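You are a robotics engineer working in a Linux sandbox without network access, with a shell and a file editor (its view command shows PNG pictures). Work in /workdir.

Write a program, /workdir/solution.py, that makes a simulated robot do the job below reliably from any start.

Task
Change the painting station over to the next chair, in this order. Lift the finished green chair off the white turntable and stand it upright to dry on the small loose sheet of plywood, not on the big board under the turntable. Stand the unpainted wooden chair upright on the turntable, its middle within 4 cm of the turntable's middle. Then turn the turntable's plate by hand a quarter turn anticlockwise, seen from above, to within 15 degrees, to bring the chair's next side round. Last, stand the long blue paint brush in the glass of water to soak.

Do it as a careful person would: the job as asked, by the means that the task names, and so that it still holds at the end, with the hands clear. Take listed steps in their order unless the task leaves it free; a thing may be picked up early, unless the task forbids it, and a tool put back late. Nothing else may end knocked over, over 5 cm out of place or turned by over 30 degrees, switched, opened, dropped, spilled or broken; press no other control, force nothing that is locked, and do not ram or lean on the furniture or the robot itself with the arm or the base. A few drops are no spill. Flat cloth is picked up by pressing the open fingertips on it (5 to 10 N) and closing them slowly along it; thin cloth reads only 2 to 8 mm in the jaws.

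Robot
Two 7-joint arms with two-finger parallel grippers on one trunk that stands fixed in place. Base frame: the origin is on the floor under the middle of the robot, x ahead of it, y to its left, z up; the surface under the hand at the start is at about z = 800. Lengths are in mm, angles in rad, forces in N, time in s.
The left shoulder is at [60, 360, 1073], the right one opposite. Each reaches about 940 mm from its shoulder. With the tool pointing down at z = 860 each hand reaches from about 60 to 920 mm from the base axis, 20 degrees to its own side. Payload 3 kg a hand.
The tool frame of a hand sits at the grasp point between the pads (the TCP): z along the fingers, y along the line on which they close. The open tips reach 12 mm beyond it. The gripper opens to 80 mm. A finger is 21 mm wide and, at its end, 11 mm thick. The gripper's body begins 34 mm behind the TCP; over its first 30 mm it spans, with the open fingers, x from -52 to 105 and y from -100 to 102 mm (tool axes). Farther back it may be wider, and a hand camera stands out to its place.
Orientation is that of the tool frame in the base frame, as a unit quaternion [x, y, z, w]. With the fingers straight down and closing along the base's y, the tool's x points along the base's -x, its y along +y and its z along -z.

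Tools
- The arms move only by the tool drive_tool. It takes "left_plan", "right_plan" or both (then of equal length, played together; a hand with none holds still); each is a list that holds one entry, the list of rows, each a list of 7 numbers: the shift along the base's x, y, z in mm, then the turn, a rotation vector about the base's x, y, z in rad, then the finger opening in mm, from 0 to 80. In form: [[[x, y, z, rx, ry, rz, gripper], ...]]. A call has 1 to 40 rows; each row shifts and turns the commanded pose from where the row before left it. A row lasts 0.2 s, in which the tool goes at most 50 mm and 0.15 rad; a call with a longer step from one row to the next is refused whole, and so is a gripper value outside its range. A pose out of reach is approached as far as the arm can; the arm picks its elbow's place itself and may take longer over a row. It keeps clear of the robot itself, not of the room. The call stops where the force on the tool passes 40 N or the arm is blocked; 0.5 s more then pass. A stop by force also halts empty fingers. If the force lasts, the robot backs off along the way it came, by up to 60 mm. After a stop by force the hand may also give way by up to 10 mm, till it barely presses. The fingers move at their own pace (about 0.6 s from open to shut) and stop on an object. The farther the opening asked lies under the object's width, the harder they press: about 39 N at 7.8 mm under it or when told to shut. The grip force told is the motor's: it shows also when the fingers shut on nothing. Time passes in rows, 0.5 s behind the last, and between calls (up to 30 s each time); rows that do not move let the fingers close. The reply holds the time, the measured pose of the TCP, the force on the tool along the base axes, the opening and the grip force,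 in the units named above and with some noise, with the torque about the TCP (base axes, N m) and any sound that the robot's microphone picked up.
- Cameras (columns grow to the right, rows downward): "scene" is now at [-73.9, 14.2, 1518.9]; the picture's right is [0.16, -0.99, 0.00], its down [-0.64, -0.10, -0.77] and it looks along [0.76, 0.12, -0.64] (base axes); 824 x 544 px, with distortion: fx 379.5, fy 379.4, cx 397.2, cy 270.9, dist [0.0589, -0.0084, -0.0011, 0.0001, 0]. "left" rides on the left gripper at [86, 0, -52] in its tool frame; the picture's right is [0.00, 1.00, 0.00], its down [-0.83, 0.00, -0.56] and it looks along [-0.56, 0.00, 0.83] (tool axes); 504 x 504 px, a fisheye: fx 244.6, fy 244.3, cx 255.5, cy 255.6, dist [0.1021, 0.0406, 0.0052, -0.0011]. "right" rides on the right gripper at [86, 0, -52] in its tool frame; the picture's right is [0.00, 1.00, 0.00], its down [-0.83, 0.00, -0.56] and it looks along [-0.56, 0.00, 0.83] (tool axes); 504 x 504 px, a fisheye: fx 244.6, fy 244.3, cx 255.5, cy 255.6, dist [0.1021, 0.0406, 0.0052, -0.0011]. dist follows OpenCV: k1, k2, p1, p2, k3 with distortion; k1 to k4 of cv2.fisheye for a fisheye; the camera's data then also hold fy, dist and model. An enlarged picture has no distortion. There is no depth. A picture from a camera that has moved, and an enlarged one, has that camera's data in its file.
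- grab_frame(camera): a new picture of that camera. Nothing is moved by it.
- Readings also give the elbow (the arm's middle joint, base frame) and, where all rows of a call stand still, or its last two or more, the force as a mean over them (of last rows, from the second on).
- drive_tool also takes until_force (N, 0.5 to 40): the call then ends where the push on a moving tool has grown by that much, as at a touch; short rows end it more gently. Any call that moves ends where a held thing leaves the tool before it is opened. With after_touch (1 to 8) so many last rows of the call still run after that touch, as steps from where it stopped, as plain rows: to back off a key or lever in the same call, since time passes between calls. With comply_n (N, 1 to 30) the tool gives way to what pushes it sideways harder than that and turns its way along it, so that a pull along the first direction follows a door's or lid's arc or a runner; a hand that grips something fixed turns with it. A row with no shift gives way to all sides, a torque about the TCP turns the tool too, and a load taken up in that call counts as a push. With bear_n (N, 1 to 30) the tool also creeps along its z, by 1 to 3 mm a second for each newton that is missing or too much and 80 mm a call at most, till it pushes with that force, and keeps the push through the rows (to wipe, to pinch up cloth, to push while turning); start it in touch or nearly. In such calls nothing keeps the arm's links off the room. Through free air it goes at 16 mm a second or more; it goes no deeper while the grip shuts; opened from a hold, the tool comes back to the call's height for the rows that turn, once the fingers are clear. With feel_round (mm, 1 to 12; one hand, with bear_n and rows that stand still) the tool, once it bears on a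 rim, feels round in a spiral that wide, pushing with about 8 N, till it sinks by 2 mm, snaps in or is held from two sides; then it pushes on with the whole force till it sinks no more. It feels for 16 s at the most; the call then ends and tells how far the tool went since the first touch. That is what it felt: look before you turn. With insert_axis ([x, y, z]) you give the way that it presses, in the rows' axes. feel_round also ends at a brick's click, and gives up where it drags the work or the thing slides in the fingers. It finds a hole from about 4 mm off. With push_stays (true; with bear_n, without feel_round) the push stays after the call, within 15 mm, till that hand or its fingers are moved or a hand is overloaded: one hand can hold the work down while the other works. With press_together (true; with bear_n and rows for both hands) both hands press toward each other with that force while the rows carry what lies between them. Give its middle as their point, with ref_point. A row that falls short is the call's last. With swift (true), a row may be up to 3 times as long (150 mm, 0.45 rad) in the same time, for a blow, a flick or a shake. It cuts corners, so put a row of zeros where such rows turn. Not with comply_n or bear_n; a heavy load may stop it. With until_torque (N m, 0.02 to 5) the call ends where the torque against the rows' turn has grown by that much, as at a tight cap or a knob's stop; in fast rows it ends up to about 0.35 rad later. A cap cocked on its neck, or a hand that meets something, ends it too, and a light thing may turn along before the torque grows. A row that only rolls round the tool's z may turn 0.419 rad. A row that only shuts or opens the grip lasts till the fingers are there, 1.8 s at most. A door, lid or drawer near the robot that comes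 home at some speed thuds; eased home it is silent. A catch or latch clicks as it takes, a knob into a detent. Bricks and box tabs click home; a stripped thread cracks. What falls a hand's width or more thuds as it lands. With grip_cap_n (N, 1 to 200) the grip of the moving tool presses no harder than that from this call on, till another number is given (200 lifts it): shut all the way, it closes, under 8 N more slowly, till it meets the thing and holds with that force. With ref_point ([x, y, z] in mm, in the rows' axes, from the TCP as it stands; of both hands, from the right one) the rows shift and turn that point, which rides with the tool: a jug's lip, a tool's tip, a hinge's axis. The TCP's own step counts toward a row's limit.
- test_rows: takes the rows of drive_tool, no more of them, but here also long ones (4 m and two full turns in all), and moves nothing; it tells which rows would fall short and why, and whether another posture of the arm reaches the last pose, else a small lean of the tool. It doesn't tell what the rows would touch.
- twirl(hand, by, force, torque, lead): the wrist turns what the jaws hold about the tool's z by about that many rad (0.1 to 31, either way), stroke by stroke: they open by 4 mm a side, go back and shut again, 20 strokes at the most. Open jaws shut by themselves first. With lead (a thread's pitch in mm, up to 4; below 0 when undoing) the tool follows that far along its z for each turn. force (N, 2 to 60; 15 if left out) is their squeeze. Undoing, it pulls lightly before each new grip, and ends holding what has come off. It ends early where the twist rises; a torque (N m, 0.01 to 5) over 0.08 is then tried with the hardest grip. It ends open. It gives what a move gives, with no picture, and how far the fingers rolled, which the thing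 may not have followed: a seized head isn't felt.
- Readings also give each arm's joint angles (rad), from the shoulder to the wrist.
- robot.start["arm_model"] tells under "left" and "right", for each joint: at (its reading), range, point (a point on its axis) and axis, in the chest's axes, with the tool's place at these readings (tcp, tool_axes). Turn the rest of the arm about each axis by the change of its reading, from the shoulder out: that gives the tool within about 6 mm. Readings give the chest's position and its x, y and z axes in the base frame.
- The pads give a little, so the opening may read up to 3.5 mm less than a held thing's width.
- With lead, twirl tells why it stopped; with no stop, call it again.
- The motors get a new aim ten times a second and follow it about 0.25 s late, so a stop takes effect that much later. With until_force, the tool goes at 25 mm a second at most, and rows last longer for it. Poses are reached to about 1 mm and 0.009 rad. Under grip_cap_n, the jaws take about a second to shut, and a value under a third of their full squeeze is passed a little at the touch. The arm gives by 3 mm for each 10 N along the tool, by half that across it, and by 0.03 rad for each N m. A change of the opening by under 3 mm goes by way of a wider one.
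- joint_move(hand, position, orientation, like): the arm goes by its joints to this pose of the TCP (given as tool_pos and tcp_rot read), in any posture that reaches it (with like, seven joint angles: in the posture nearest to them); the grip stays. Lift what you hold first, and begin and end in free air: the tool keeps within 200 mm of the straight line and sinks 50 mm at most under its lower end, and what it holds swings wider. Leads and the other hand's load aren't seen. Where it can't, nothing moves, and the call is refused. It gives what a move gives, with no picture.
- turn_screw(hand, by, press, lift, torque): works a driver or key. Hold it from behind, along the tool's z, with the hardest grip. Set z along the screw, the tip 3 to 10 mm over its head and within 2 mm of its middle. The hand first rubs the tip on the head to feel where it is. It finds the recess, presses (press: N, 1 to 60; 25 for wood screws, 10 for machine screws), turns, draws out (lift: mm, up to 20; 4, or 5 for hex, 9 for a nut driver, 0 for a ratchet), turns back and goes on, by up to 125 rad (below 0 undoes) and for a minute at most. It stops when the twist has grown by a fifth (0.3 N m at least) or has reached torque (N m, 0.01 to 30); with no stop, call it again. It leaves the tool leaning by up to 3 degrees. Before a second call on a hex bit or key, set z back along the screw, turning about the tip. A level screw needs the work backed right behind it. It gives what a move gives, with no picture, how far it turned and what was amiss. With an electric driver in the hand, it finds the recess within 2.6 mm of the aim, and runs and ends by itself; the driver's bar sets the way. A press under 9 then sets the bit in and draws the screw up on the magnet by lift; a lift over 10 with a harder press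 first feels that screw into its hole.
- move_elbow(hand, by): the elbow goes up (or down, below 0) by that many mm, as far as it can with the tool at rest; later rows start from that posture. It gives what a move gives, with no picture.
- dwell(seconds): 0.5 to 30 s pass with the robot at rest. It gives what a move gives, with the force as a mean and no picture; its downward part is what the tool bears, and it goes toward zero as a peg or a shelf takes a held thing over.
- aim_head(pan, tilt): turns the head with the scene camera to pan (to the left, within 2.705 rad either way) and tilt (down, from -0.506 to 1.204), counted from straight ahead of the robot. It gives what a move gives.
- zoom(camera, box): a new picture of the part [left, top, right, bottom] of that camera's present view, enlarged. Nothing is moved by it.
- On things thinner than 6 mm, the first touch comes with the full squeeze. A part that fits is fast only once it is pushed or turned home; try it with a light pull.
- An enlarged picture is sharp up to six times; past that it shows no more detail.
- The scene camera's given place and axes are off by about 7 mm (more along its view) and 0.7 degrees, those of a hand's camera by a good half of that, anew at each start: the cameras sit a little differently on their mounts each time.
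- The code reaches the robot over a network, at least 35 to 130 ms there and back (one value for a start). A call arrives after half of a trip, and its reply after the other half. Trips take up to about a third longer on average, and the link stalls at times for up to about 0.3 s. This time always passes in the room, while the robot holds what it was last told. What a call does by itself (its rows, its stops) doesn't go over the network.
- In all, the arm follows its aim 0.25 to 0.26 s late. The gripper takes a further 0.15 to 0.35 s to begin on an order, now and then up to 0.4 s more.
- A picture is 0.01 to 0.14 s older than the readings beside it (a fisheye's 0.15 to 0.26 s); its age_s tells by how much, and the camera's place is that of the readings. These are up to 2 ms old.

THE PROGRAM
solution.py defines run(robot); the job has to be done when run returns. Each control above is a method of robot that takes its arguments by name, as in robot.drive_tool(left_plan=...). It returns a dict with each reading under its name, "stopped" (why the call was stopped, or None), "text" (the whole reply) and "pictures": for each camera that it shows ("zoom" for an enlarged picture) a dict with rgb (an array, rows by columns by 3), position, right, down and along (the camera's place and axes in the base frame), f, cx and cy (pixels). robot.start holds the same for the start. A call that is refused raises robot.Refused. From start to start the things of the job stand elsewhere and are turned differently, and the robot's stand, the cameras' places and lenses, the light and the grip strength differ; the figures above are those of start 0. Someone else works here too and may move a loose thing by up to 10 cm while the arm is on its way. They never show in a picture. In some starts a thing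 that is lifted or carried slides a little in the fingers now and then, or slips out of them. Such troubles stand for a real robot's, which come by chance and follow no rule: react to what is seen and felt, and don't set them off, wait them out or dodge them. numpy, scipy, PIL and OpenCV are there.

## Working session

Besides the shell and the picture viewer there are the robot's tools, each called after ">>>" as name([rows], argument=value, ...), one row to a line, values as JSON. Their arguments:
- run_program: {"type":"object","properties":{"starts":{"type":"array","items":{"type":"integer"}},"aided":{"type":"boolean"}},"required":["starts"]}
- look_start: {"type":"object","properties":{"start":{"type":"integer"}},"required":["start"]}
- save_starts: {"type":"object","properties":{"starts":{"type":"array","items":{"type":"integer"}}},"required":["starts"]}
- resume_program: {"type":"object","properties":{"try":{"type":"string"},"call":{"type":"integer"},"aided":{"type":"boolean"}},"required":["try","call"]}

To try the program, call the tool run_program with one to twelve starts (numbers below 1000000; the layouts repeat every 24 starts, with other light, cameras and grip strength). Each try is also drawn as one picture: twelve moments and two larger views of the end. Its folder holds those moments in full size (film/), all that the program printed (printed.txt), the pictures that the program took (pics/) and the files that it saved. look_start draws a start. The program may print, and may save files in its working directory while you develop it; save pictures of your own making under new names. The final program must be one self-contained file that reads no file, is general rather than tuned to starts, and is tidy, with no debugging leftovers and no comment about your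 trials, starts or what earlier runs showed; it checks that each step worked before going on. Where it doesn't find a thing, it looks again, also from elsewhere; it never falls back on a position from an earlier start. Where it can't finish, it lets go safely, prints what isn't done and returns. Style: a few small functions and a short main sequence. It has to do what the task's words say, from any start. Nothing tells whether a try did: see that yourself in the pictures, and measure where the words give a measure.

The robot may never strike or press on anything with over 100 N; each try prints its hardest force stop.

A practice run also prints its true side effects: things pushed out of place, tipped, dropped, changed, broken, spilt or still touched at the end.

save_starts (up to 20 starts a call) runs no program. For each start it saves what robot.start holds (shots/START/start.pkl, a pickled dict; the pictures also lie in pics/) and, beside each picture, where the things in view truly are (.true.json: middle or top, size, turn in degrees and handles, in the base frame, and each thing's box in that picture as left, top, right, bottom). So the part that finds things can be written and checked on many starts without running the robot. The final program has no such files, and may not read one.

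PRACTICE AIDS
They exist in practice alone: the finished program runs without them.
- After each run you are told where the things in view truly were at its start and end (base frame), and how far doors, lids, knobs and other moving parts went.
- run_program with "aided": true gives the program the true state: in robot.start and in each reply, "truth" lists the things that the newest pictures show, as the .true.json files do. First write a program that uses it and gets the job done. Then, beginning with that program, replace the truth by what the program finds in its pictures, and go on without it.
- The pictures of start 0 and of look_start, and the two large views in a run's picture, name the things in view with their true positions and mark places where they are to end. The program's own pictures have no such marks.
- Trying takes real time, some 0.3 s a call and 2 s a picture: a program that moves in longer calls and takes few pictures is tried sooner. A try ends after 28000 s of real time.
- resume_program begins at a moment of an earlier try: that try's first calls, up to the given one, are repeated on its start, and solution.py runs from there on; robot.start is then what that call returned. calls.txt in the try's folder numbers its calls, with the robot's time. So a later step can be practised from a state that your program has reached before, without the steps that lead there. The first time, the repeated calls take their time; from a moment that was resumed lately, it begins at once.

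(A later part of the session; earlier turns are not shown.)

```bash
cd /workdir; wc -l src/*.py; cat src/g_eyes.py; cat src/m_main.py
```

```text
  111 src/a_geom.py
  142 src/b_arm.py
  207 src/c_things.py
  204 src/d_vision.py
   55 src/e_find.py
  105 src/f_station.py
  174 src/g_eyes.py
  349 src/h_hand.py
   78 src/m_main.py
 1425 total


# ---------------------------------------------------------------- looking for things

class Eyes:
    """Keeps the room's things up to date with the working hand's camera."""

    SURVEY = ((700, 220), (330, 300), (330, 680), (520, 150), (200, 200), (560, 560), (180, 520), (400, 880))

    def __init__(self, room):
        self.room, self.arm, self.mount, self.places, self.casts = room, room.arm, np.eye(4), [], []
        picture = room.robot.start['pictures']['right']
        self.lens = np.linalg.inv(self.arm.tool) @ frame(picture['position'], picture['down'], picture['along'])

    def look(self):
        """A picture, once the arm is at rest."""
        self.arm.call('dwell', seconds=0.5)
        hand = make_hand(float(self.arm.read('width')))
        hand.pose = self.arm.tool
        picture = self.room.robot.grab_frame(camera='right')['pictures']['right']
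        self.casts.append(colour_cast(picture['rgb']))
        usual = np.median(self.casts[:7])
        return View(picture, np.clip(self.casts[-1], usual - 0.02, usual + 0.02), self.mount).past(hand)

    def get_bearings(self):
        """Corrects the camera's mount and finds the wall, turning the hand for another look if need be."""
        arm, fitted = self.arm, 0.0
        for turn in (-25, 50, -75, 100):
            view = self.look()
            mount, share = calibrate(view.picture, arm.tool)
            if share > fitted:
                self.mount, fitted = mount, share
            self.room.wall.pose, score = find_wall(View(view.picture, self.casts[-1], self.mount), arm.shoulder, arm.tool[:3, 3])
            if fitted > 0.55 and score > 0.33:
                arm.wall = self.room.wall.pose
                return
            arm.go(pose(20 * Z) @ arm.tool @ spin(Z, turn))
        raise Failed('the wall beside the table was not made out')

    def look_at(self, point, fresh=False):
        """Moves the camera to see the point; fresh asks for a side that it has not been on lately."""
        room, arm = self.room, self.arm
        room.rise()
        if arm.opening < 80:
            arm.grip(80)
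        turns, leans, rolls = grid(np.arange(0, 360, 30), (12, 28, 44), np.arange(0, 360, 90)).T
        aims = pose(point) @ spin(Z, turns) @ spin(Y, 180 - leans) @ spin(Z, rolls)
        under = HIGH + 10 - moved(aims @ spin(X, -14) @ np.linalg.inv(self.lens), HAND)[..., 2].min(1)
        distances = np.maximum(330, under / np.cos(np.radians(leans)))
        cameras = aims @ pose(-distances[:, None] * Z) @ spin(X, -14)
        q, costs = arm.postures(cameras @ np.linalg.inv(self.lens))
        costs += 0.25 * np.linalg.norm(q - arm.joints, axis=1) + np.abs(leans - 28) / 50 + distances / 400
        for place in self.places[-6:] if fresh else []:
            costs += 3 * np.exp(-(np.linalg.norm(cameras[:, :3, 3] - place, axis=1) / 170) ** 2)
        for i in np.argsort(costs)[:min(40, np.isfinite(costs).sum())]:
            if room.clearances(q[i][None], 80).min() > 40:
                with suppress(Failed):
                    room.travel(q[i])
                    break
        view = self.look()
        self.places.append(view.camera[:3, 3])
        return view

    def unblocked(self, view, thing):
        """The view without the chairs, which may be in front of any other thing."""
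        chairs = (self.room.green, self.room.wooden)
        return view if thing in chairs else view.past(*[chair for chair in chairs if chair.pose is not None])

    def spots(self, thing, radius):
        """Points of the table and what lies flat on it, within a radius of the thing's last place."""
        room = self.room
        across = np.arange(-min(radius, 1020), min(radius, 1020), thing.steps[0])
        spots = grid(across, across, [TABLE_Z]) + (thing.pose[:3, 3] if radius < 1020 else self.arm.shoulder) * (1, 1, 0)
        spots = spots[(room.wall.distance(spots) > 0) & (np.linalg.norm((spots - self.arm.shoulder)[:, :2], axis=1) < 1020)]
        for support, top in ((room.sheet, SHEET_Z), (room.board, BOARD_Z), (room.turntable, PLATE_Z)):
            if support.pose is not None and thing.grasps:
                spots[support.distance(spots * (1, 1, 0) + (top - 5) * Z) < 0, 2] = top
        return spots

    def search(self, view, thing, radius, guesses=()):
        """Best pose of the thing in plain view, and its score; with guesses of its pose it may have fallen too."""
        def weighed(at, score):
            if at is None:
                return at, score
            far = max(0.0, np.linalg.norm(at[:3, 3] - view.camera[:3, 3]) - 500)
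            return at, score - 0.4 * (1 - view.share(thing, at)) - far / 1500 - 0.05 * (at[2, 2] < 0.9999)

        view, spots = self.unblocked(view, thing), self.spots(thing, radius)
        spots = spots[view.shows(spots + 40 * Z)]
        best = weighed(*spot(view, thing, resting(view, thing, spots, np.eye(4))))
        if guesses and thing.outlined:
            best = best_of([best] + [weighed(*settle(view, thing, guess)) for guess in guesses])
            expected = best[1] > thing.sure and best[0][2, 2] > 0.9999 and thing.shift(best[0], guesses[0]) < 25
            for spot_fallen in (spot_lying, spot_leaning):
                if not expected and best[1] < thing.sure + 0.1:
                    best = best_of([best, weighed(*spot_fallen(view, thing, spots))])
        elif guesses and best[1] < thing.sure:
            at, score = spot(view, thing, self.room.glass.pose @ SOAKING)
            best = best_of([best, (at, score + 0.28)])  # the bristles don't show under water
        return best

    def survey(self):
        """Looks over the table till every thing has been seen for sure."""
        room = self.room
        scores = {thing: thing.sure for thing in room.things}
        for count, place in enumerate(2 * self.SURVEY):
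            view = self.look_at(room.point(*place), fresh=count >= len(self.SURVEY))
            for thing in room.things:
                at, score = self.search(view, thing, np.inf)
                if score > scores[thing]:
                    thing.pose, scores[thing] = at, score
            missing = [thing.name for thing in room.things if thing.pose is None]
            doubtful = any(scores[thing] < thing.sure + 0.1 for thing in room.things)
            if count >= (5 if doubtful else 2) and not missing:
                origin = frame(room.turntable.pose[:3, 3], room.wall.pose[:3, 1], Z)
                room.board.pose = room.others.pose = room.brink.pose = origin
                return
        raise Failed('not found: ' + ', '.join(missing))

    def track(self, view, thing):
        """Finds the thing in the picture at its last place, or else near it; tells whether it did."""
        view = self.unblocked(view, thing)
        at, score = settle(view, thing, thing.pose)
        benefit = 0.13 + 0.3 * (1 - view.share(thing, at)) if thing.shift(at, thing.pose) < 15 else 0.0
        if score + benefit < thing.sure + 0.2:
            nearby = spot(view, thing, resting(view, thing, self.spots(thing, 130), np.eye(4)))
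            (at, score), benefit = best_of([(at, score + benefit), nearby]), 0.0
        if score + benefit > thing.sure:
            thing.pose = at
        return thing.pose is at

    def notice(self, view, *but):
        """Keeps track of the other loose things that are in plain view."""
        for thing in self.room.things[1:]:
            if thing not in but and view.share(thing, thing.pose) > 0.85:
                self.track(view, thing)

    def locate(self, thing):
        """Finds the thing anew, round its last place and then all over the table; a doubtful sighting needs a second."""
        near, guesses = np.minimum(moved(thing.pose, thing.corners).mean(0), (np.inf, np.inf, PLATE_Z + 50)), [thing.pose]
        for count, point in enumerate([near] * 3 + [self.room.point(*place) for place in self.SURVEY]):
            for again in (False, True):
                view = self.look_at(point, fresh=count > 0 or again)
                at, score = self.search(view, thing, (150, 280)[count] if count < 2 else np.inf, guesses)
                if score <= thing.sure:
                    break
                thing.pose, point = at, moved(at, thing.corners).mean(0)
                if score > thing.sure + 0.17 or thing.shift(np.array(guesses), at).min() < 25:
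                    self.notice(view, thing)
                    return
                guesses.append(at)
        raise Failed(f'the {thing.name} was not found')

    def hold_of(self, view, chair, hold):
        """The tool's pose on the held chair as the picture shows it: it may have slid or swung in the jaws."""
        tool, spread = self.arm.tool, (6, 1.5, 6, 0.02, 0.15, 0.02)
        assumed, downward = tool @ np.linalg.inv(hold), -tool[2, :3] * (1, 0, 1)

        def sighting(start):
            at, score = match(view, chair, start, spread, hold)
            shown = min(1, len(silhouette(view, chair, at)[0]) / 60)
            return at, score - 0.25 * (1 - shown) - chair.shift(at, assumed) / 800

        slides, swings = grid((0, 10, 20, 32), np.arange(-50, 51, 10)).T
        sagged = tool @ pose(np.outer(slides, downward)) @ spin(Y, swings) @ np.linalg.inv(hold)
        shifts = pose(grid(range(-32, 33, 4), [0], range(-32, 33, 4)))[:, None] @ spin(Y, range(-51, 52, 3))
        likely = likeliest(view, chair, tool @ shifts.reshape(-1, 4, 4) @ np.linalg.inv(hold), 6)
        best = best_of(map(sighting, [*sagged, *[polish(view, chair, at, np.repeat([3, 0.04], 3))[0] for at in likely]]))
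        for _ in range(2):
            best = best_of([best, sighting(best[0])])
        at, score = best
        return np.linalg.solve(at, tool) if score > 0.4 else hold




# ---------------------------------------------------------------- the job

def standing(chair, level):
    return chair.pose[2, 2] > 0.98 and abs(chair.pose[2, 3] - level) < 12


def move_green_chair(room, eyes):
    along, turns = grid((0, -30, 30), np.arange(0, 360, 15)).T
    poses = pose(np.outer(along, X) + (SHEET_Z - TABLE_Z) * Z) @ spin(Z, turns) @ pose(-6 * Y)

    def arrived():
        feet = moved(np.linalg.inv(room.sheet.pose) @ room.green.pose, grid((-34, 34), (-29, 42), [0]))
        return standing(room.green, SHEET_Z) and (np.abs(feet[:, :2]) < (104, 74)).all()

    bring(room, eyes, room.green, Goals(room.sheet, poses, pose(60 * Z) @ poses, np.abs(along) / 40), arrived)


def off_centre(room):
    return np.linalg.norm((room.wooden.pose - room.turntable.pose)[:2, 3])


def move_wooden_chair(room, eyes):
    nearer, turns = grid((0, 10, 20), np.arange(0, 360, 15)).T
    towards = unit((room.arm.shoulder - room.turntable.pose[:3, 3]) * (1, 1, 0))
    poses = pose(np.outer(nearer, towards) + (PLATE_Z - TABLE_Z) * Z) @ spin(Z, turns)
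    bring(room, eyes, room.wooden, Goals(room.turntable, poses, pose(55 * Z) @ poses, nearer / 15),
          lambda: standing(room.wooden, PLATE_Z) and off_centre(room) < 30)


def turn_plate(room, eyes):
    """Turns the plate a quarter turn; the chair on it shows how far it has gone."""
    wanted = heading(room.wooden.pose) + 90
    for _ in range(5):
        missing = (wanted - heading(room.wooden.pose) + 180) % 360 - 180
        if abs(missing) < 6:
            return
        try:
            drag_plate(room, np.clip(missing, -95, 95))
        except Failed as trouble:
            print(f'Trying again: {trouble}')
        eyes.locate(room.wooden)
        if not standing(room.wooden, PLATE_Z) or off_centre(room) > 36:
            raise Failed('the wooden chair has left the middle of the plate')
    raise Failed('the plate did not turn as far as it should')


def soak_brush(room, eyes):
    turns, slopes, sides = grid(np.arange(0, 360, 20), (72, 62), (-110, 110)).T
    tips = np.outer(32 / np.tan(np.radians(slopes)), X) + 8 * Z
    poses = spin(Z, turns) @ pose(tips) @ spin(Y, slopes) @ pose(-112.5 * X)
    lookouts = pose(115 * Z) @ poses @ pose(np.outer(sides, Y) + 70 * Z)

    def arrived():
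        tip = moved(np.linalg.inv(room.glass.pose) @ room.brush.pose, 112.5 * X[None])[0]
        return room.brush.pose[2, 0] < -0.6 and np.hypot(*tip[:2]) < GLASS_RADIUS + 10

    bring(room, eyes, room.brush, Goals(room.glass, poses, lookouts, (72 - slopes) / 30), arrived)


def run(robot):
    room = Room(robot)
    eyes = Eyes(room)
    steps = [(move_green_chair, 'stand the green chair on the plywood sheet'),
             (move_wooden_chair, 'stand the wooden chair on the turntable'),
             (turn_plate, 'turn the plate a quarter turn'),
             (soak_brush, 'stand the brush in the glass')]
    try:
        eyes.get_bearings()
        room.park_idle_arm()
        eyes.survey()
        while steps:
            steps[0][0](room, eyes)
            print(f'Done: {steps.pop(0)[1]}')
    except Failed as trouble:
        print(f'Gave up: {trouble}. Not done: ' + '; '.join(text for _, text in steps))
        room.rise()
```

```bash
cd /workdir; cat src/a_geom.py src/b_arm.py src/c_things.py
```

```text
"""Changes the painting station over to the next chair. Lengths in mm, poses as 4x4 matrices."""
import copy
import itertools
from collections import namedtuple
from contextlib import suppress

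import cv2
import numpy as np
from scipy.spatial import ConvexHull
from scipy.spatial.distance import cdist
from scipy.spatial.transform import Rotation

X, Y, Z = np.eye(3)
CROSS = np.cross(np.eye(3), np.eye(3)[:, None]).reshape(3, 9)
TABLE_Z, SHEET_Z, BOARD_Z, PLATE_Z = 800.0, 809.0, 812.0, 880.0
PLATE_RADIUS, GLASS_RADIUS, GLASS_HEIGHT = 140.0, 39.0, 92.0
HIGH = PLATE_Z + 185  # above everything on the table


class Failed(Exception):
    """A step could not be done."""


# ---------------------------------------------------------------- geometry

def unit(v):
    return v / (np.linalg.norm(v, axis=-1, keepdims=True) + 1e-12)


def pose(position=(0, 0, 0), turn=(0, 0, 0)):
    """Pose (or poses) from a position and a rotation vector."""
    position, turn = np.broadcast_arrays(np.array(position, float), np.array(turn, float))
    angle = np.linalg.norm(turn, axis=-1)[..., None, None] + 1e-12
    K = (turn @ CROSS).reshape(turn.shape + (3,)) / angle
    T = np.zeros(position.shape[:-1] + (4, 4))
    T[..., :3, :3], T[..., :3, 3], T[..., 3, 3] = np.eye(3) + np.sin(angle) * K + (1 - np.cos(angle)) * K @ K, position, 1
    return T


def spin(axis, degrees):
    return pose(turn=np.multiply.outer(np.radians(degrees), axis))


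def frame(position, y, z):
    """Pose with the given z axis and, as nearly as may be, the given y axis."""
    x = unit(np.cross(y, z))
    return np.vstack([np.column_stack([x, np.cross(unit(z), x), unit(z), position]), [0, 0, 0, 1]])


def moved(T, points):
    return points @ np.swapaxes(T[..., :3, :3], -1, -2) + T[..., None, :3, 3]


def apart(A, B, points):
    """How far the points lie apart, at most, between two poses."""
    return np.linalg.norm(moved(A, points) - moved(B, points), axis=-1).max(-1)


def rotation_vector(R):
    sines = R.reshape(R.shape[:-2] + (9,)) @ CROSS.T / 2
    cosine = (np.trace(R, axis1=-2, axis2=-1) - 1) / 2
    if cosine.min() < -0.9999:
        return Rotation.from_matrix(R).as_rotvec()
    return unit(sines) * np.arctan2(np.linalg.norm(sines, axis=-1), cosine)[..., None]


def turn_between(A, B):
    """Rotation vector, in base axes, that takes A's orientation to B's."""
    return rotation_vector(B[..., :3, :3] @ np.swapaxes(A[..., :3, :3], -1, -2))


def heading(T):
    """Degrees by which a pose is turned about the vertical."""
    return np.degrees(np.arctan2(T[1, 0], T[0, 0]))


def line(A, B, step=20.0, step_turn=0.08):
    """Evenly spaced poses from A (left out) to B; for rows of poses, equally many in each row."""
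    A, B = np.broadcast_arrays(A, B)
    shift, turn = (B - A)[..., None, :3, 3], turn_between(A, B)[..., None, :]
    count = int(max(np.linalg.norm(shift, axis=-1).max() / step, np.linalg.norm(turn, axis=-1).max() / step_turn)) + 1
    share = np.arange(1, count + 1)[:, None] / count
    return pose(A[..., None, :3, 3] + share * shift, share * turn) @ pose(turn=turn_between(np.eye(4), A)[..., None, :])


def hoisted(T, points, level):
    """The poses raised, where need be, till none of their points is under the level."""
    return pose(np.maximum(0, level - moved(T, points)[..., 2].min(-1))[..., None] * Z) @ T


def cheapest(costs, surcharge, rivals=5):
    """Index and sum of the least cost plus surcharge(index), among the first few that have a finite one."""
    totals = {}
    for i in np.argsort(costs):
        if len(totals) >= rivals or costs[i] >= min(totals.values(), default=np.inf):
            break
        total = costs[i] + surcharge(i)
        if np.isfinite(total):
            totals[i] = total
    return min(totals.items(), key=lambda item: item[1], default=(None, np.inf))


def grid(*axes):
    return np.stack(np.meshgrid(*axes, indexing='ij'), -1).reshape(-1, len(axes))


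def box_skin(low, high, step):
    """Points on the surface of a box."""
    points = grid(*[np.linspace(a, b, int(abs(b - a) / step) + 2) for a, b in zip(low, high)])
    return points[(np.isclose(points, low) | np.isclose(points, high)).any(1)]


# ---------------------------------------------------------------- the arm

PALM = np.vstack([box_skin((-33, -101, -100), (33, 101, -34), 17), box_skin((-52, -25, -100), (-34, 25, -44), 25),
                  box_skin((50, -22, -85), (97, 22, -48), 20), box_skin((105, -20, -95), (114, 20, -72), 25)])


def fingers(opening):
    """Points on both fingers, in the tool frame."""
    one = np.vstack([box_skin((-10.5, 0, -8), (10.5, 11, 12), 11), box_skin((-10.5, 4, -34), (10.5, 24, -20), 14)])
    one = one + Y * opening / 2
    return np.vstack([one, one * (1, -1, 1)])


HAND = np.vstack([PALM, fingers(80)])


class Arm:
    """Kinematics of one arm and its moves; the robot's last reply is kept in `state`."""

    def __init__(self, robot, side):
        model = robot.start['arm_model'][side]
        chest = np.array(robot.start['chest position'])
        self.robot, self.side, self.state, self.opening = robot, side, robot.start, 80.0
        self.home, self.axes = np.array(model['at']), unit(np.array(model['axis']))
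        self.points = model['point'] + chest
        self.low, self.high = np.array(model['range']).T + [[0.06], [-0.06]]
        self.low[3] = 0.52
        self.tool_home = frame(model['tcp'] + chest, *np.array(model['tool_axes'])[1:])
        self.shoulder, self.wall = self.points[0], None

    def read(self, name):
        return np.array(self.state[f'{self.side}_{name}'])

    @property
    def tool(self):
        return pose(self.read('tool_pos'), Rotation.from_quat(self.read('tcp_rot')).as_rotvec())

    @property
    def joints(self):
        return self.read('joint angles')

    def forward(self, q):
        """Tool poses, joint places and joint axes for rows of joint angles."""
        links = pose(self.points, (q - self.home)[..., None] * self.axes) @ pose(-self.points)
        for j in range(1, 7):
            links[:, j] = links[:, j - 1] @ links[:, j]
        return links[:, 6] @ self.tool_home, moved(links, self.points[:, None])[:, :, 0], (links[..., :3, :3] @ self.axes[..., None])[..., 0]

    def solve(self, targets, q, rounds=6, relax=0.0):
        """Joint angles near q that reach the targets, and which do; relax draws them off the limits and the wall."""
        for _ in range(rounds):
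            tool, places, axes = self.forward(q)
            error = np.hstack([(targets[:, :3, 3] - tool[:, :3, 3]) / 300, turn_between(tool, targets)])
            J = np.concatenate([np.cross(axes, tool[:, None, :3, 3] - places) / 300, axes], 2).transpose(0, 2, 1)
            wish = relax * (np.clip(q, self.low + 0.5, self.high - 0.5) - q - q * (0, 0, 0.4, 0, 0.1, 0, 0))
            for j, room, pull in ((3, 180, 0.005), (5, 160, 0.02)) if relax and self.wall is not None else ():
                crowded = np.clip((room - (places[:, j:j + 1] - self.wall[:3, 3]) @ self.wall[:3, 1]) / 100, 0, 1)
                wish[:, :j] += relax * pull * crowded * (np.cross(axes[:, :j], places[:, j:j + 1] - places[:, :j]) @ self.wall[:3, 1])
            damping = (1e-4 + 0.05 * (error ** 2).sum(1))[:, None, None] * np.eye(6)
            step = wish + (J.mT @ np.linalg.solve(J @ J.mT + damping, error[..., None] - J @ wish[..., None]))[..., 0]
            q = np.clip(q + step / np.maximum(1, np.abs(step).max(1, keepdims=True) / 0.5), self.low, self.high)
        return q, np.linalg.norm(error, axis=1) < 0.006

    def strain(self, q):
        """How awkward the postures are."""
        tight = np.maximum(0, 1 - np.minimum(q - self.low, self.high - q) / 0.4)
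        return (tight ** 2).sum(-1) + 0.15 * q[..., 2] ** 2 + 0.08 * q[..., 4] ** 2

    def postures(self, targets):
        """For each target the easiest posture, and its strain (inf where out of reach)."""
        seeds = np.tile(self.home, (3 * len(targets), 1))
        seeds[:, 6] = np.tile(self.low[6] + np.array([0.15, 0.5, 0.85]) * (self.high[6] - self.low[6]), len(targets))
        goals = np.repeat(targets, 3, 0)
        q, reached = self.solve(goals, self.solve(goals, seeds, 24, 0.4)[0])
        strain = np.where(reached, self.strain(q), np.inf).reshape(-1, 3)
        return q.reshape(-1, 3, 7)[np.arange(len(targets)), strain.argmin(1)], strain.min(1)

    def follow(self, q, stops):
        """Joint angles along straight moves from postures q through rows of stops, and each way's effort (or inf)."""
        paths = np.concatenate([line(a, b, 35, 0.14) for a, b in zip(stops, stops[1:])], 1)
        tracks = np.tile(np.broadcast_to(q, (len(paths), 7))[:, None], (1, paths.shape[1] + 1, 1))
        able = np.ones(len(paths), bool)
        for k in range(paths.shape[1]):
            if able.any():
                tracks[able, k + 1], reached = self.solve(paths[able, k], tracks[able, k], 4)
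                able[able] = reached
        steps = np.linalg.norm(np.diff(tracks, axis=1), axis=2)
        return tracks, np.where(able & (steps.max(1) < 0.7), self.strain(tracks).max(1) + 0.15 * steps.sum(1), np.inf)

    def balls(self, q):
        """Centres and radii of balls that cover the arm from the upper arm to the flange."""
        tool, places, axes = self.forward(q)
        elbow, wrist, last, along = places[:, 3], places[:, 5], places[:, 6], tool[:, :3, 2]
        centres = [places[:, 2], elbow + 30 * axes[:, 3], elbow - 30 * axes[:, 3], wrist + 35 * axes[:, 5],
                   wrist - 35 * axes[:, 5]] + [elbow + s * (wrist - elbow) for s in (0.25, 0.5, 0.75)]
        centres += [tool[:, :3, 3] - back * along for back in (130, 170, 210, 240)]
        return np.stack(centres, 1), np.array([65, 65, 65, 58, 58, 78, 78, 78, 52, 52, 52, 50])

    def call(self, name, **arguments):
        try:
            self.state = getattr(self.robot, name)(**arguments)
        except self.robot.Refused as refusal:
            raise Failed(f'a move was refused: {refusal}') from None
        return self.state['stopped']

    def drive(self, path, **options):
        """Leads the tool through the poses; returns why it was stopped, or None."""
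        for first in range(0, len(path), 40):
            poses = np.concatenate([[self.tool], path[first:first + 40]])
            rows = np.c_[np.diff(poses[:, :3, 3], axis=0), turn_between(poses[:-1], poses[1:]),
                         np.full(len(poses) - 1, self.opening)]
            if self.call('drive_tool', **{f'{self.side}_plan': [rows.tolist()]}, **options):
                return self.state['stopped']
        return None

    def go(self, target, step=20.0, **options):
        return self.drive(line(self.tool, target, step), **options)

    def reach(self, target, step=20.0, **options):
        """Like go, but the tool has to get there."""
        if self.go(target, step, **options):
            raise Failed(f"the hand was stopped: {self.state['stopped']}")
        if apart(self.tool, target, HAND) > 8:
            raise Failed('the arm fell short of a pose')

    def grip(self, opening, **options):
        """Moves the fingers and returns the opening that they reach."""
        self.opening = float(opening)
        self.call('drive_tool', **{f'{self.side}_plan': [[[0.0] * 6 + [self.opening]] * 6]}, **options)
        return float(self.read('width'))

    def swing(self, goal):
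        """Goes to a posture along the straight way of the joints."""
        start = self.joints
        hops = int(np.abs(goal - start).max() / 0.9) + 1
        for q in np.linspace(start, goal, hops + 1)[1:]:
            tool = self.forward(q[None])[0][0]
            if self.call('joint_move', hand=self.side, position=tool[:3, 3].tolist(), like=q.tolist(),
                         orientation=Rotation.from_matrix(tool[:3, :3]).as_quat().tolist()):
                raise Failed(f"the arm was stopped on its way: {self.state['stopped']}")


# ---------------------------------------------------------------- shapes of the things

# The tool's pose on a thing, the opening to come with, the width that the jaws should read, and a cost.
Grasp = namedtuple('Grasp', 'tool opening width cost')


def box(low, high):
    return grid(*zip(low, high))


def ring(radius, z, count=36):
    angles = np.arange(count) * 2 * np.pi / count
    return np.c_[radius * np.cos(angles), radius * np.sin(angles), np.full(count, z)]


def slab(x0, x1, *levels):
    """Corners of a part from x0 to x1 wide, given by levels (z, least y, greatest y)."""
    return np.array([(x, y, z) for x in (x0, x1) for z, *ys in levels for y in ys], float)


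def creases(corners, step):
    """Points along the sharp edges of a convex part, each with the edge's direction."""
    hull, points = ConvexHull(corners), []
    for i, j in zip(np.repeat(range(len(hull.simplices)), 3), hull.neighbors.ravel()):
        if i < j and hull.equations[i, :3] @ hull.equations[j, :3] < 0.8:
            a, b = corners[np.intersect1d(hull.simplices[i], hull.simplices[j])]
            count = int(np.linalg.norm(b - a) / step) + 1
            points += [(a + (b - a) * (k + 0.5) / count, unit(b - a)) for k in range(count)]
    return np.array(points)


class Thing:
    """A shape of convex parts, with its pose once it has been seen.

    probes: (points, the cue that they should show, weight); heart: (point, cue) that is sure to show;
    steps: mm and degrees between the poses that a search tries; rests: the ways in which it may lie;
    sure: the score from which a sighting is believed; outlined: whether its outline is fitted too.
    """

    def __init__(self, name, parts, probes=(), heart=(np.zeros(3), None), steps=(4, 360), sure=0.5, outlined=True,
                 grasps=(), rests=(), bars=()):
        self.name, self.probes, self.heart, self.steps, self.sure = name, probes, heart, steps, sure
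        self.outlined, self.grasps, self.rests, self.bars, self.pose = outlined, list(grasps), rests, np.array(bars), None
        self.missed_at = self.hold = None
        self.corners = np.vstack(parts)
        self.edges = np.vstack([creases(part, np.ptp(self.corners, axis=0).sum() / 70) for part in parts])
        self.faces = [np.unique(ConvexHull(part).equations.round(4), axis=0) for part in parts]

    def shift(self, A, B):
        """How far the thing's corners lie apart between two poses; a round thing's turn doesn't count."""
        return apart(A, B, self.corners if self.steps[1] < 360 else np.zeros((1, 3)))

    def distance(self, points):
        """How far the points lie outside the thing."""
        local = self.pose[:3, :3].T @ (points.reshape(-1, 3) - self.pose[:3, 3]).T
        gaps = np.maximum(self.corners.min(0)[:, None] - local, local - self.corners.max(0)[:, None]).max(0)
        near = gaps < 110
        gaps[near] = np.min([(faces[:, :3] @ local[:, near] + faces[:, 3:]).max(0) for faces in self.faces], axis=0)
        return gaps.reshape(points.shape[:-1])

    def covers(self, eye, points):
        """Which rays from the eye through the points meet the thing; all in its own frame."""
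        met = np.zeros(len(points), bool)
        for faces in self.faces:
            slope = (points - eye) @ faces[:, :3].T
            reach = -(faces[:, :3] @ eye + faces[:, 3]) / np.where(slope == 0, 1e-9, slope)
            met |= np.where(slope < 0, reach, 0).max(1) < np.where(slope >= 0, reach, np.inf).min(1)
        return met


def mirrored(parts, axis=X):
    return parts + [part * (1 - 2 * axis) for part in parts]


def back_y(z):
    """Middle of a chair's leaning back at a height."""
    return -25.7 - 0.158 * (z - 70)


def make_chair(name, cue):
    """A chair that faces along its y, with its origin on the floor."""
    parts = [box((-34, -28, 60.5), (34, 43, 69.5))]
    parts += mirrored([box((24, 31.5, 0), (33.5, 41.5, 60.5)), slab(24, 33.3, (0, -29, -20), (69.5, -31.2, -20.2)),
                       slab(24, 33, (69.5, -31.2, -20.2), (167, -45.2, -37))])
    rails = (105.5, 130.5, 153)
    parts += [slab(-24, 24, *[(h, back_y(h) - 2, back_y(h) + 2) for h in (z - 7, z + 7)]) for z in rails]
    legs = grid((-28.5, 28.5), (-25, 36.5), (12, 30, 48))
    back = np.vstack([grid((-28.5, 28.5), [0], (85, 105, 125, 145, 162)), grid((-12, 12), [0], rails)])
    back += np.outer(back_y(back[:, 2]), Y)
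    air = np.array([(x, back_y(z), z) for x, z in [(0, 85), (-10, 85), (10, 85), (0, 180), (-20, 184), (20, 184)]])
    air = np.vstack([air, grid((-54, 54), [-34], (110, 150)), grid((-20, 20), (-8, -62), (135, 160))])
    probes = [(legs, cue, 0.3), (back, cue, 0.5), (grid((-22, 0, 22), (-10, 30), [68]), cue, 0.2), (air, cue, -0.15)]
    rests = [spin(Y, 90), spin(Y, -90), spin(X, 96), spin(X, -129), spin(X, -90)]
    bars = [[(28.5, back_y(z), z) for z in zs] for zs in ((72, 120), (120, 167))] + [[(34, -28, 65), (34, 43, 65)]]
    bars = mirrored([np.array(bar) for bar in bars + [[(28.5, y, 0), (28.5, y, 58)] for y in (-25, 36.5)]])
    bars += [[(-24, y, z), (24, y, z)] for y, z in [(43, 65), (-28, 65)] + [(back_y(z), z) for z in rails]]
    return Thing(name, parts, probes, (np.array([0, 8, 67]), cue.replace('wood', 'warm')), (6, 10), 0.66,
                 grasps=chair_grasps(), rests=rests, bars=bars)


def chair_grasps():
    """Grasps on one post, across both posts, across the seat, on its edge and on a leg; most suit only a fallen chair."""
    up, front, grasps = unit(Z - 0.158 * Y), unit(Y + 0.158 * Z), []
    for lean, side in itertools.product(range(0, 136, 15), (-1, 1)):
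        c, s = np.cos(np.radians(lean)), side * np.sin(np.radians(lean))
        for z, cost in [(145 - 18 * s * s, 0.0), (153, 0.9) if lean < 70 else (100, 0.3)]:
            grasps.append((frame((side * 28, back_y(z), z), front, -c * up - s * X), 44, 8, cost))
            grasps.append((frame((0, back_y(z), z) - 2 * s * front, X, -c * up - s * front), 80, 67, cost + 0.5))
        if 75 <= lean <= 90:
            grasps.append((frame((0, back_y(141), 141) + 3 * s * front, X, -c * up - s * front), 80, 67, 1.6))
        if lean >= 30:
            grasps.append((frame((0, 31 if side > 0 else -20, 63), X, -c * Z - s * Y), 80, 67, 1.0))
        if lean >= 45:
            grasps.append((frame((side * 27, 5, 65), Z, -c * Y - s * X), 36, 9, 1.0))
        if 60 <= lean <= 120:
            grasps.append((frame((0, 36 if side > 0 else -21, 65), Z, -c * X - s * Y), 30, 9, 1.2))
        if lean >= 45 and lean % 30:
            for one, y in ((-1, -25), (1, 36.5)):
                grasps.append((frame((side * 28.5, y, 28), Y, c * Z - s * X), 36, 10, 1.6))
                grasps.append((frame((one * 28.5, 36.5 if side > 0 else -25, 28), X, c * Z - s * Y), 36, 10, 1.6))
    return [Grasp(tool @ spin(Z, roll), *rest) for tool, *rest in grasps for roll in (0, 180)]


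def make_brush():
    """A brush along its x, bristles at the positive end."""
    def rod(*stations):
        return np.vstack([ring(radius, x, 6)[:, [2, 0, 1]] for x, radius in stations])

    def on_axis(*xs):
        return grid(xs, [0], [0])

    handle = np.linspace(-106, 51, 14)
    probes = [(on_axis(*handle), 'blue', 0.6), (grid(handle[::2], (-13, 13), [0]), 'blue', -0.5),
              (on_axis(-114, -120, -132, 59, 65, 75), 'blue', -0.3), (on_axis(92, 98, 104), 'warm', 0.4),
              (grid((90, 102), (-13, 13), [0]), 'warm', -0.12), (on_axis(62, 72, 82), 'warm', -0.12)]
    grasps = [Grasp(pose((x, 0, -3)) @ spin(Y, pitch) @ frame((-10.5 * np.sign(pitch), 0, 12), Y * flip, -Z), 34, 6, cost + abs(pitch) / 30)
              for x, cost in ((-37, 0.0), (-52, 0.9), (-76, 1.8), (-20, 0.2), (5, 0.4), (35, 0.6), (60, 0.9), (80, 1.3))
              for pitch in (0, -15, 15, -30, 30) for flip in (1, -1)]
    return Thing('brush', [rod((-111, 1.3), (-66, 2.4), (28, 4.1), (94, 2.8), (112.5, 0.8))], probes,
                 (np.zeros(3), 'blue'), (3, 3), 0.7, False, grasps)


def make_sheet():
    def border(margin):
        a, b = 112.5 + margin, 82 + margin
        return np.vstack([grid(np.linspace(-100, 100, 6), (-b, b), [9]), grid((-a, a), np.linspace(-70, 70, 5), [9])])

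    probes = [(border(-9), 'warm', 0.7), (grid((-60, 0, 60), (-35, 35), [9]), 'warm', 0.3), (border(14), 'warm', -1.3)]
    return Thing('plywood sheet', [box((-112.5, -82, 0), (112.5, 82, 9))], probes, (9 * Z, 'warm'), (10, 6), 0.62)


def make_glass():
    probes = [(ring(GLASS_RADIUS - 0.7, GLASS_HEIGHT - 1), 'thin line', 0.9), (ring(48, GLASS_HEIGHT, 18), 'thin line', -0.4),
              (ring(29, GLASS_HEIGHT, 12), 'thin line', -0.2), (ring(24, 66, 10), 'water', 0.5), (ring(62, 66, 14), 'water', -0.5)]
    return Thing('glass', [np.vstack([ring(36, 0, 12), ring(GLASS_RADIUS + 2, GLASS_HEIGHT, 12)])], probes,
                 steps=(3, 360), sure=0.63, outlined=False)


def make_turntable():
    probes = [(ring(120, 16), 'blue', 0.8), (ring(70, 80, 12), 'blue', -1.5), (ring(PLATE_RADIUS - 12, 80, 24), 'pale', 0.4),
              (ring(PLATE_RADIUS + 12, 80, 24), 'warm', 0.4), (ring(PLATE_RADIUS, 74), 'edge', 0.6),
              (ring(PLATE_RADIUS - 25, 80, 24), 'edge', -0.4)]
    return Thing('turntable', [np.vstack([ring(PLATE_RADIUS, 78), ring(PLATE_RADIUS, 64)])], probes, steps=(5, 360), sure=0.68)


def make_wall():
    """The wall on the right, which runs along its x; its y points into the room."""
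    along = np.linspace(150, 800, 40)
    return Thing('wall', [box((-2000, -500, -900), (3000, 0, 2000))],
                 [(grid(along, [0], [0]), 'crease', 1.0), (grid(along, [45], [0]), 'crease', -0.3)])


def make_fittings():
    """The big board; the control box, teach arm, pots and model table; the space beyond the table's near edge.

    All are placed from the turntable, in the wall's axes.
    """
    def block(x, y, turn, length, width, height):
        return moved(pose((x, y, 0)) @ spin(Z, turn), box((-length / 2, -width / 2, -50), (length / 2, width / 2, height)))

    others = [block(62, 298, -46, 150, 140, 78), block(-42, 457, 0, 110, 110, 150), block(-274, 636, 0, 215, 55, 52),
              block(-313, 866, 0, 135, 135, 101), block(-150, 900, 0, 500, 400, 45)]
    return (Thing('board', [block(-11, 181, -46, 540, 482, BOARD_Z - TABLE_Z)]), Thing('other things', others),
            Thing('brink', [block(-880, 400, 0, 400, 2000, 200)]))


def make_pads():
    """The black pads of the open fingers, in the tool frame."""
    inside = grid((-5, 5), (-45, 45), (0, 6))
    outside = np.vstack([grid([0], (-34, 34, -56, 56), [4]), grid([12], (-46, 46), [14]), grid([-12], (-44, 44), [-6])])
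    return Thing('finger pads', mirrored([box((-9, 40.3, -4.1), (9, 49, 10))], Y),
                 [(inside, 'black', 1), (outside, 'black', -0.7)])


def make_hand(opening):
    """What the hand hides from its own camera."""
    finger = [box((-12, -2, -10), (12, 14, 14)), slab(-13, 13, (-36, 0, 34), (-8, -2, 17))]
    return Thing('hand', mirrored([part + Y * opening / 2 for part in finger], Y) + [box((-60, -140, -110), (36, 140, -35))])


# Every way in which a fallen chair might lean on something, in steps of 24 degrees.
LEANINGS = [spin(X, tilt) @ spin(Z, tilt + turn) for tilt in range(24, 180, 24)
            for turn in np.linspace(0, 360, int(15 * np.sin(np.radians(tilt))), endpoint=False)]
# The brush's poses when it leans on the rim of the glass, in the glass's frame.
SOAKING = np.concatenate([spin(Z, np.arange(0, 360, 4)) @ pose((foot, 0, 9)) @ spin(Y, slope) @ pose(-112.5 * X)
                          for foot, slope in ((33, 50), (31, 53), (26, 56), (18, 60), (8, 65))])
```

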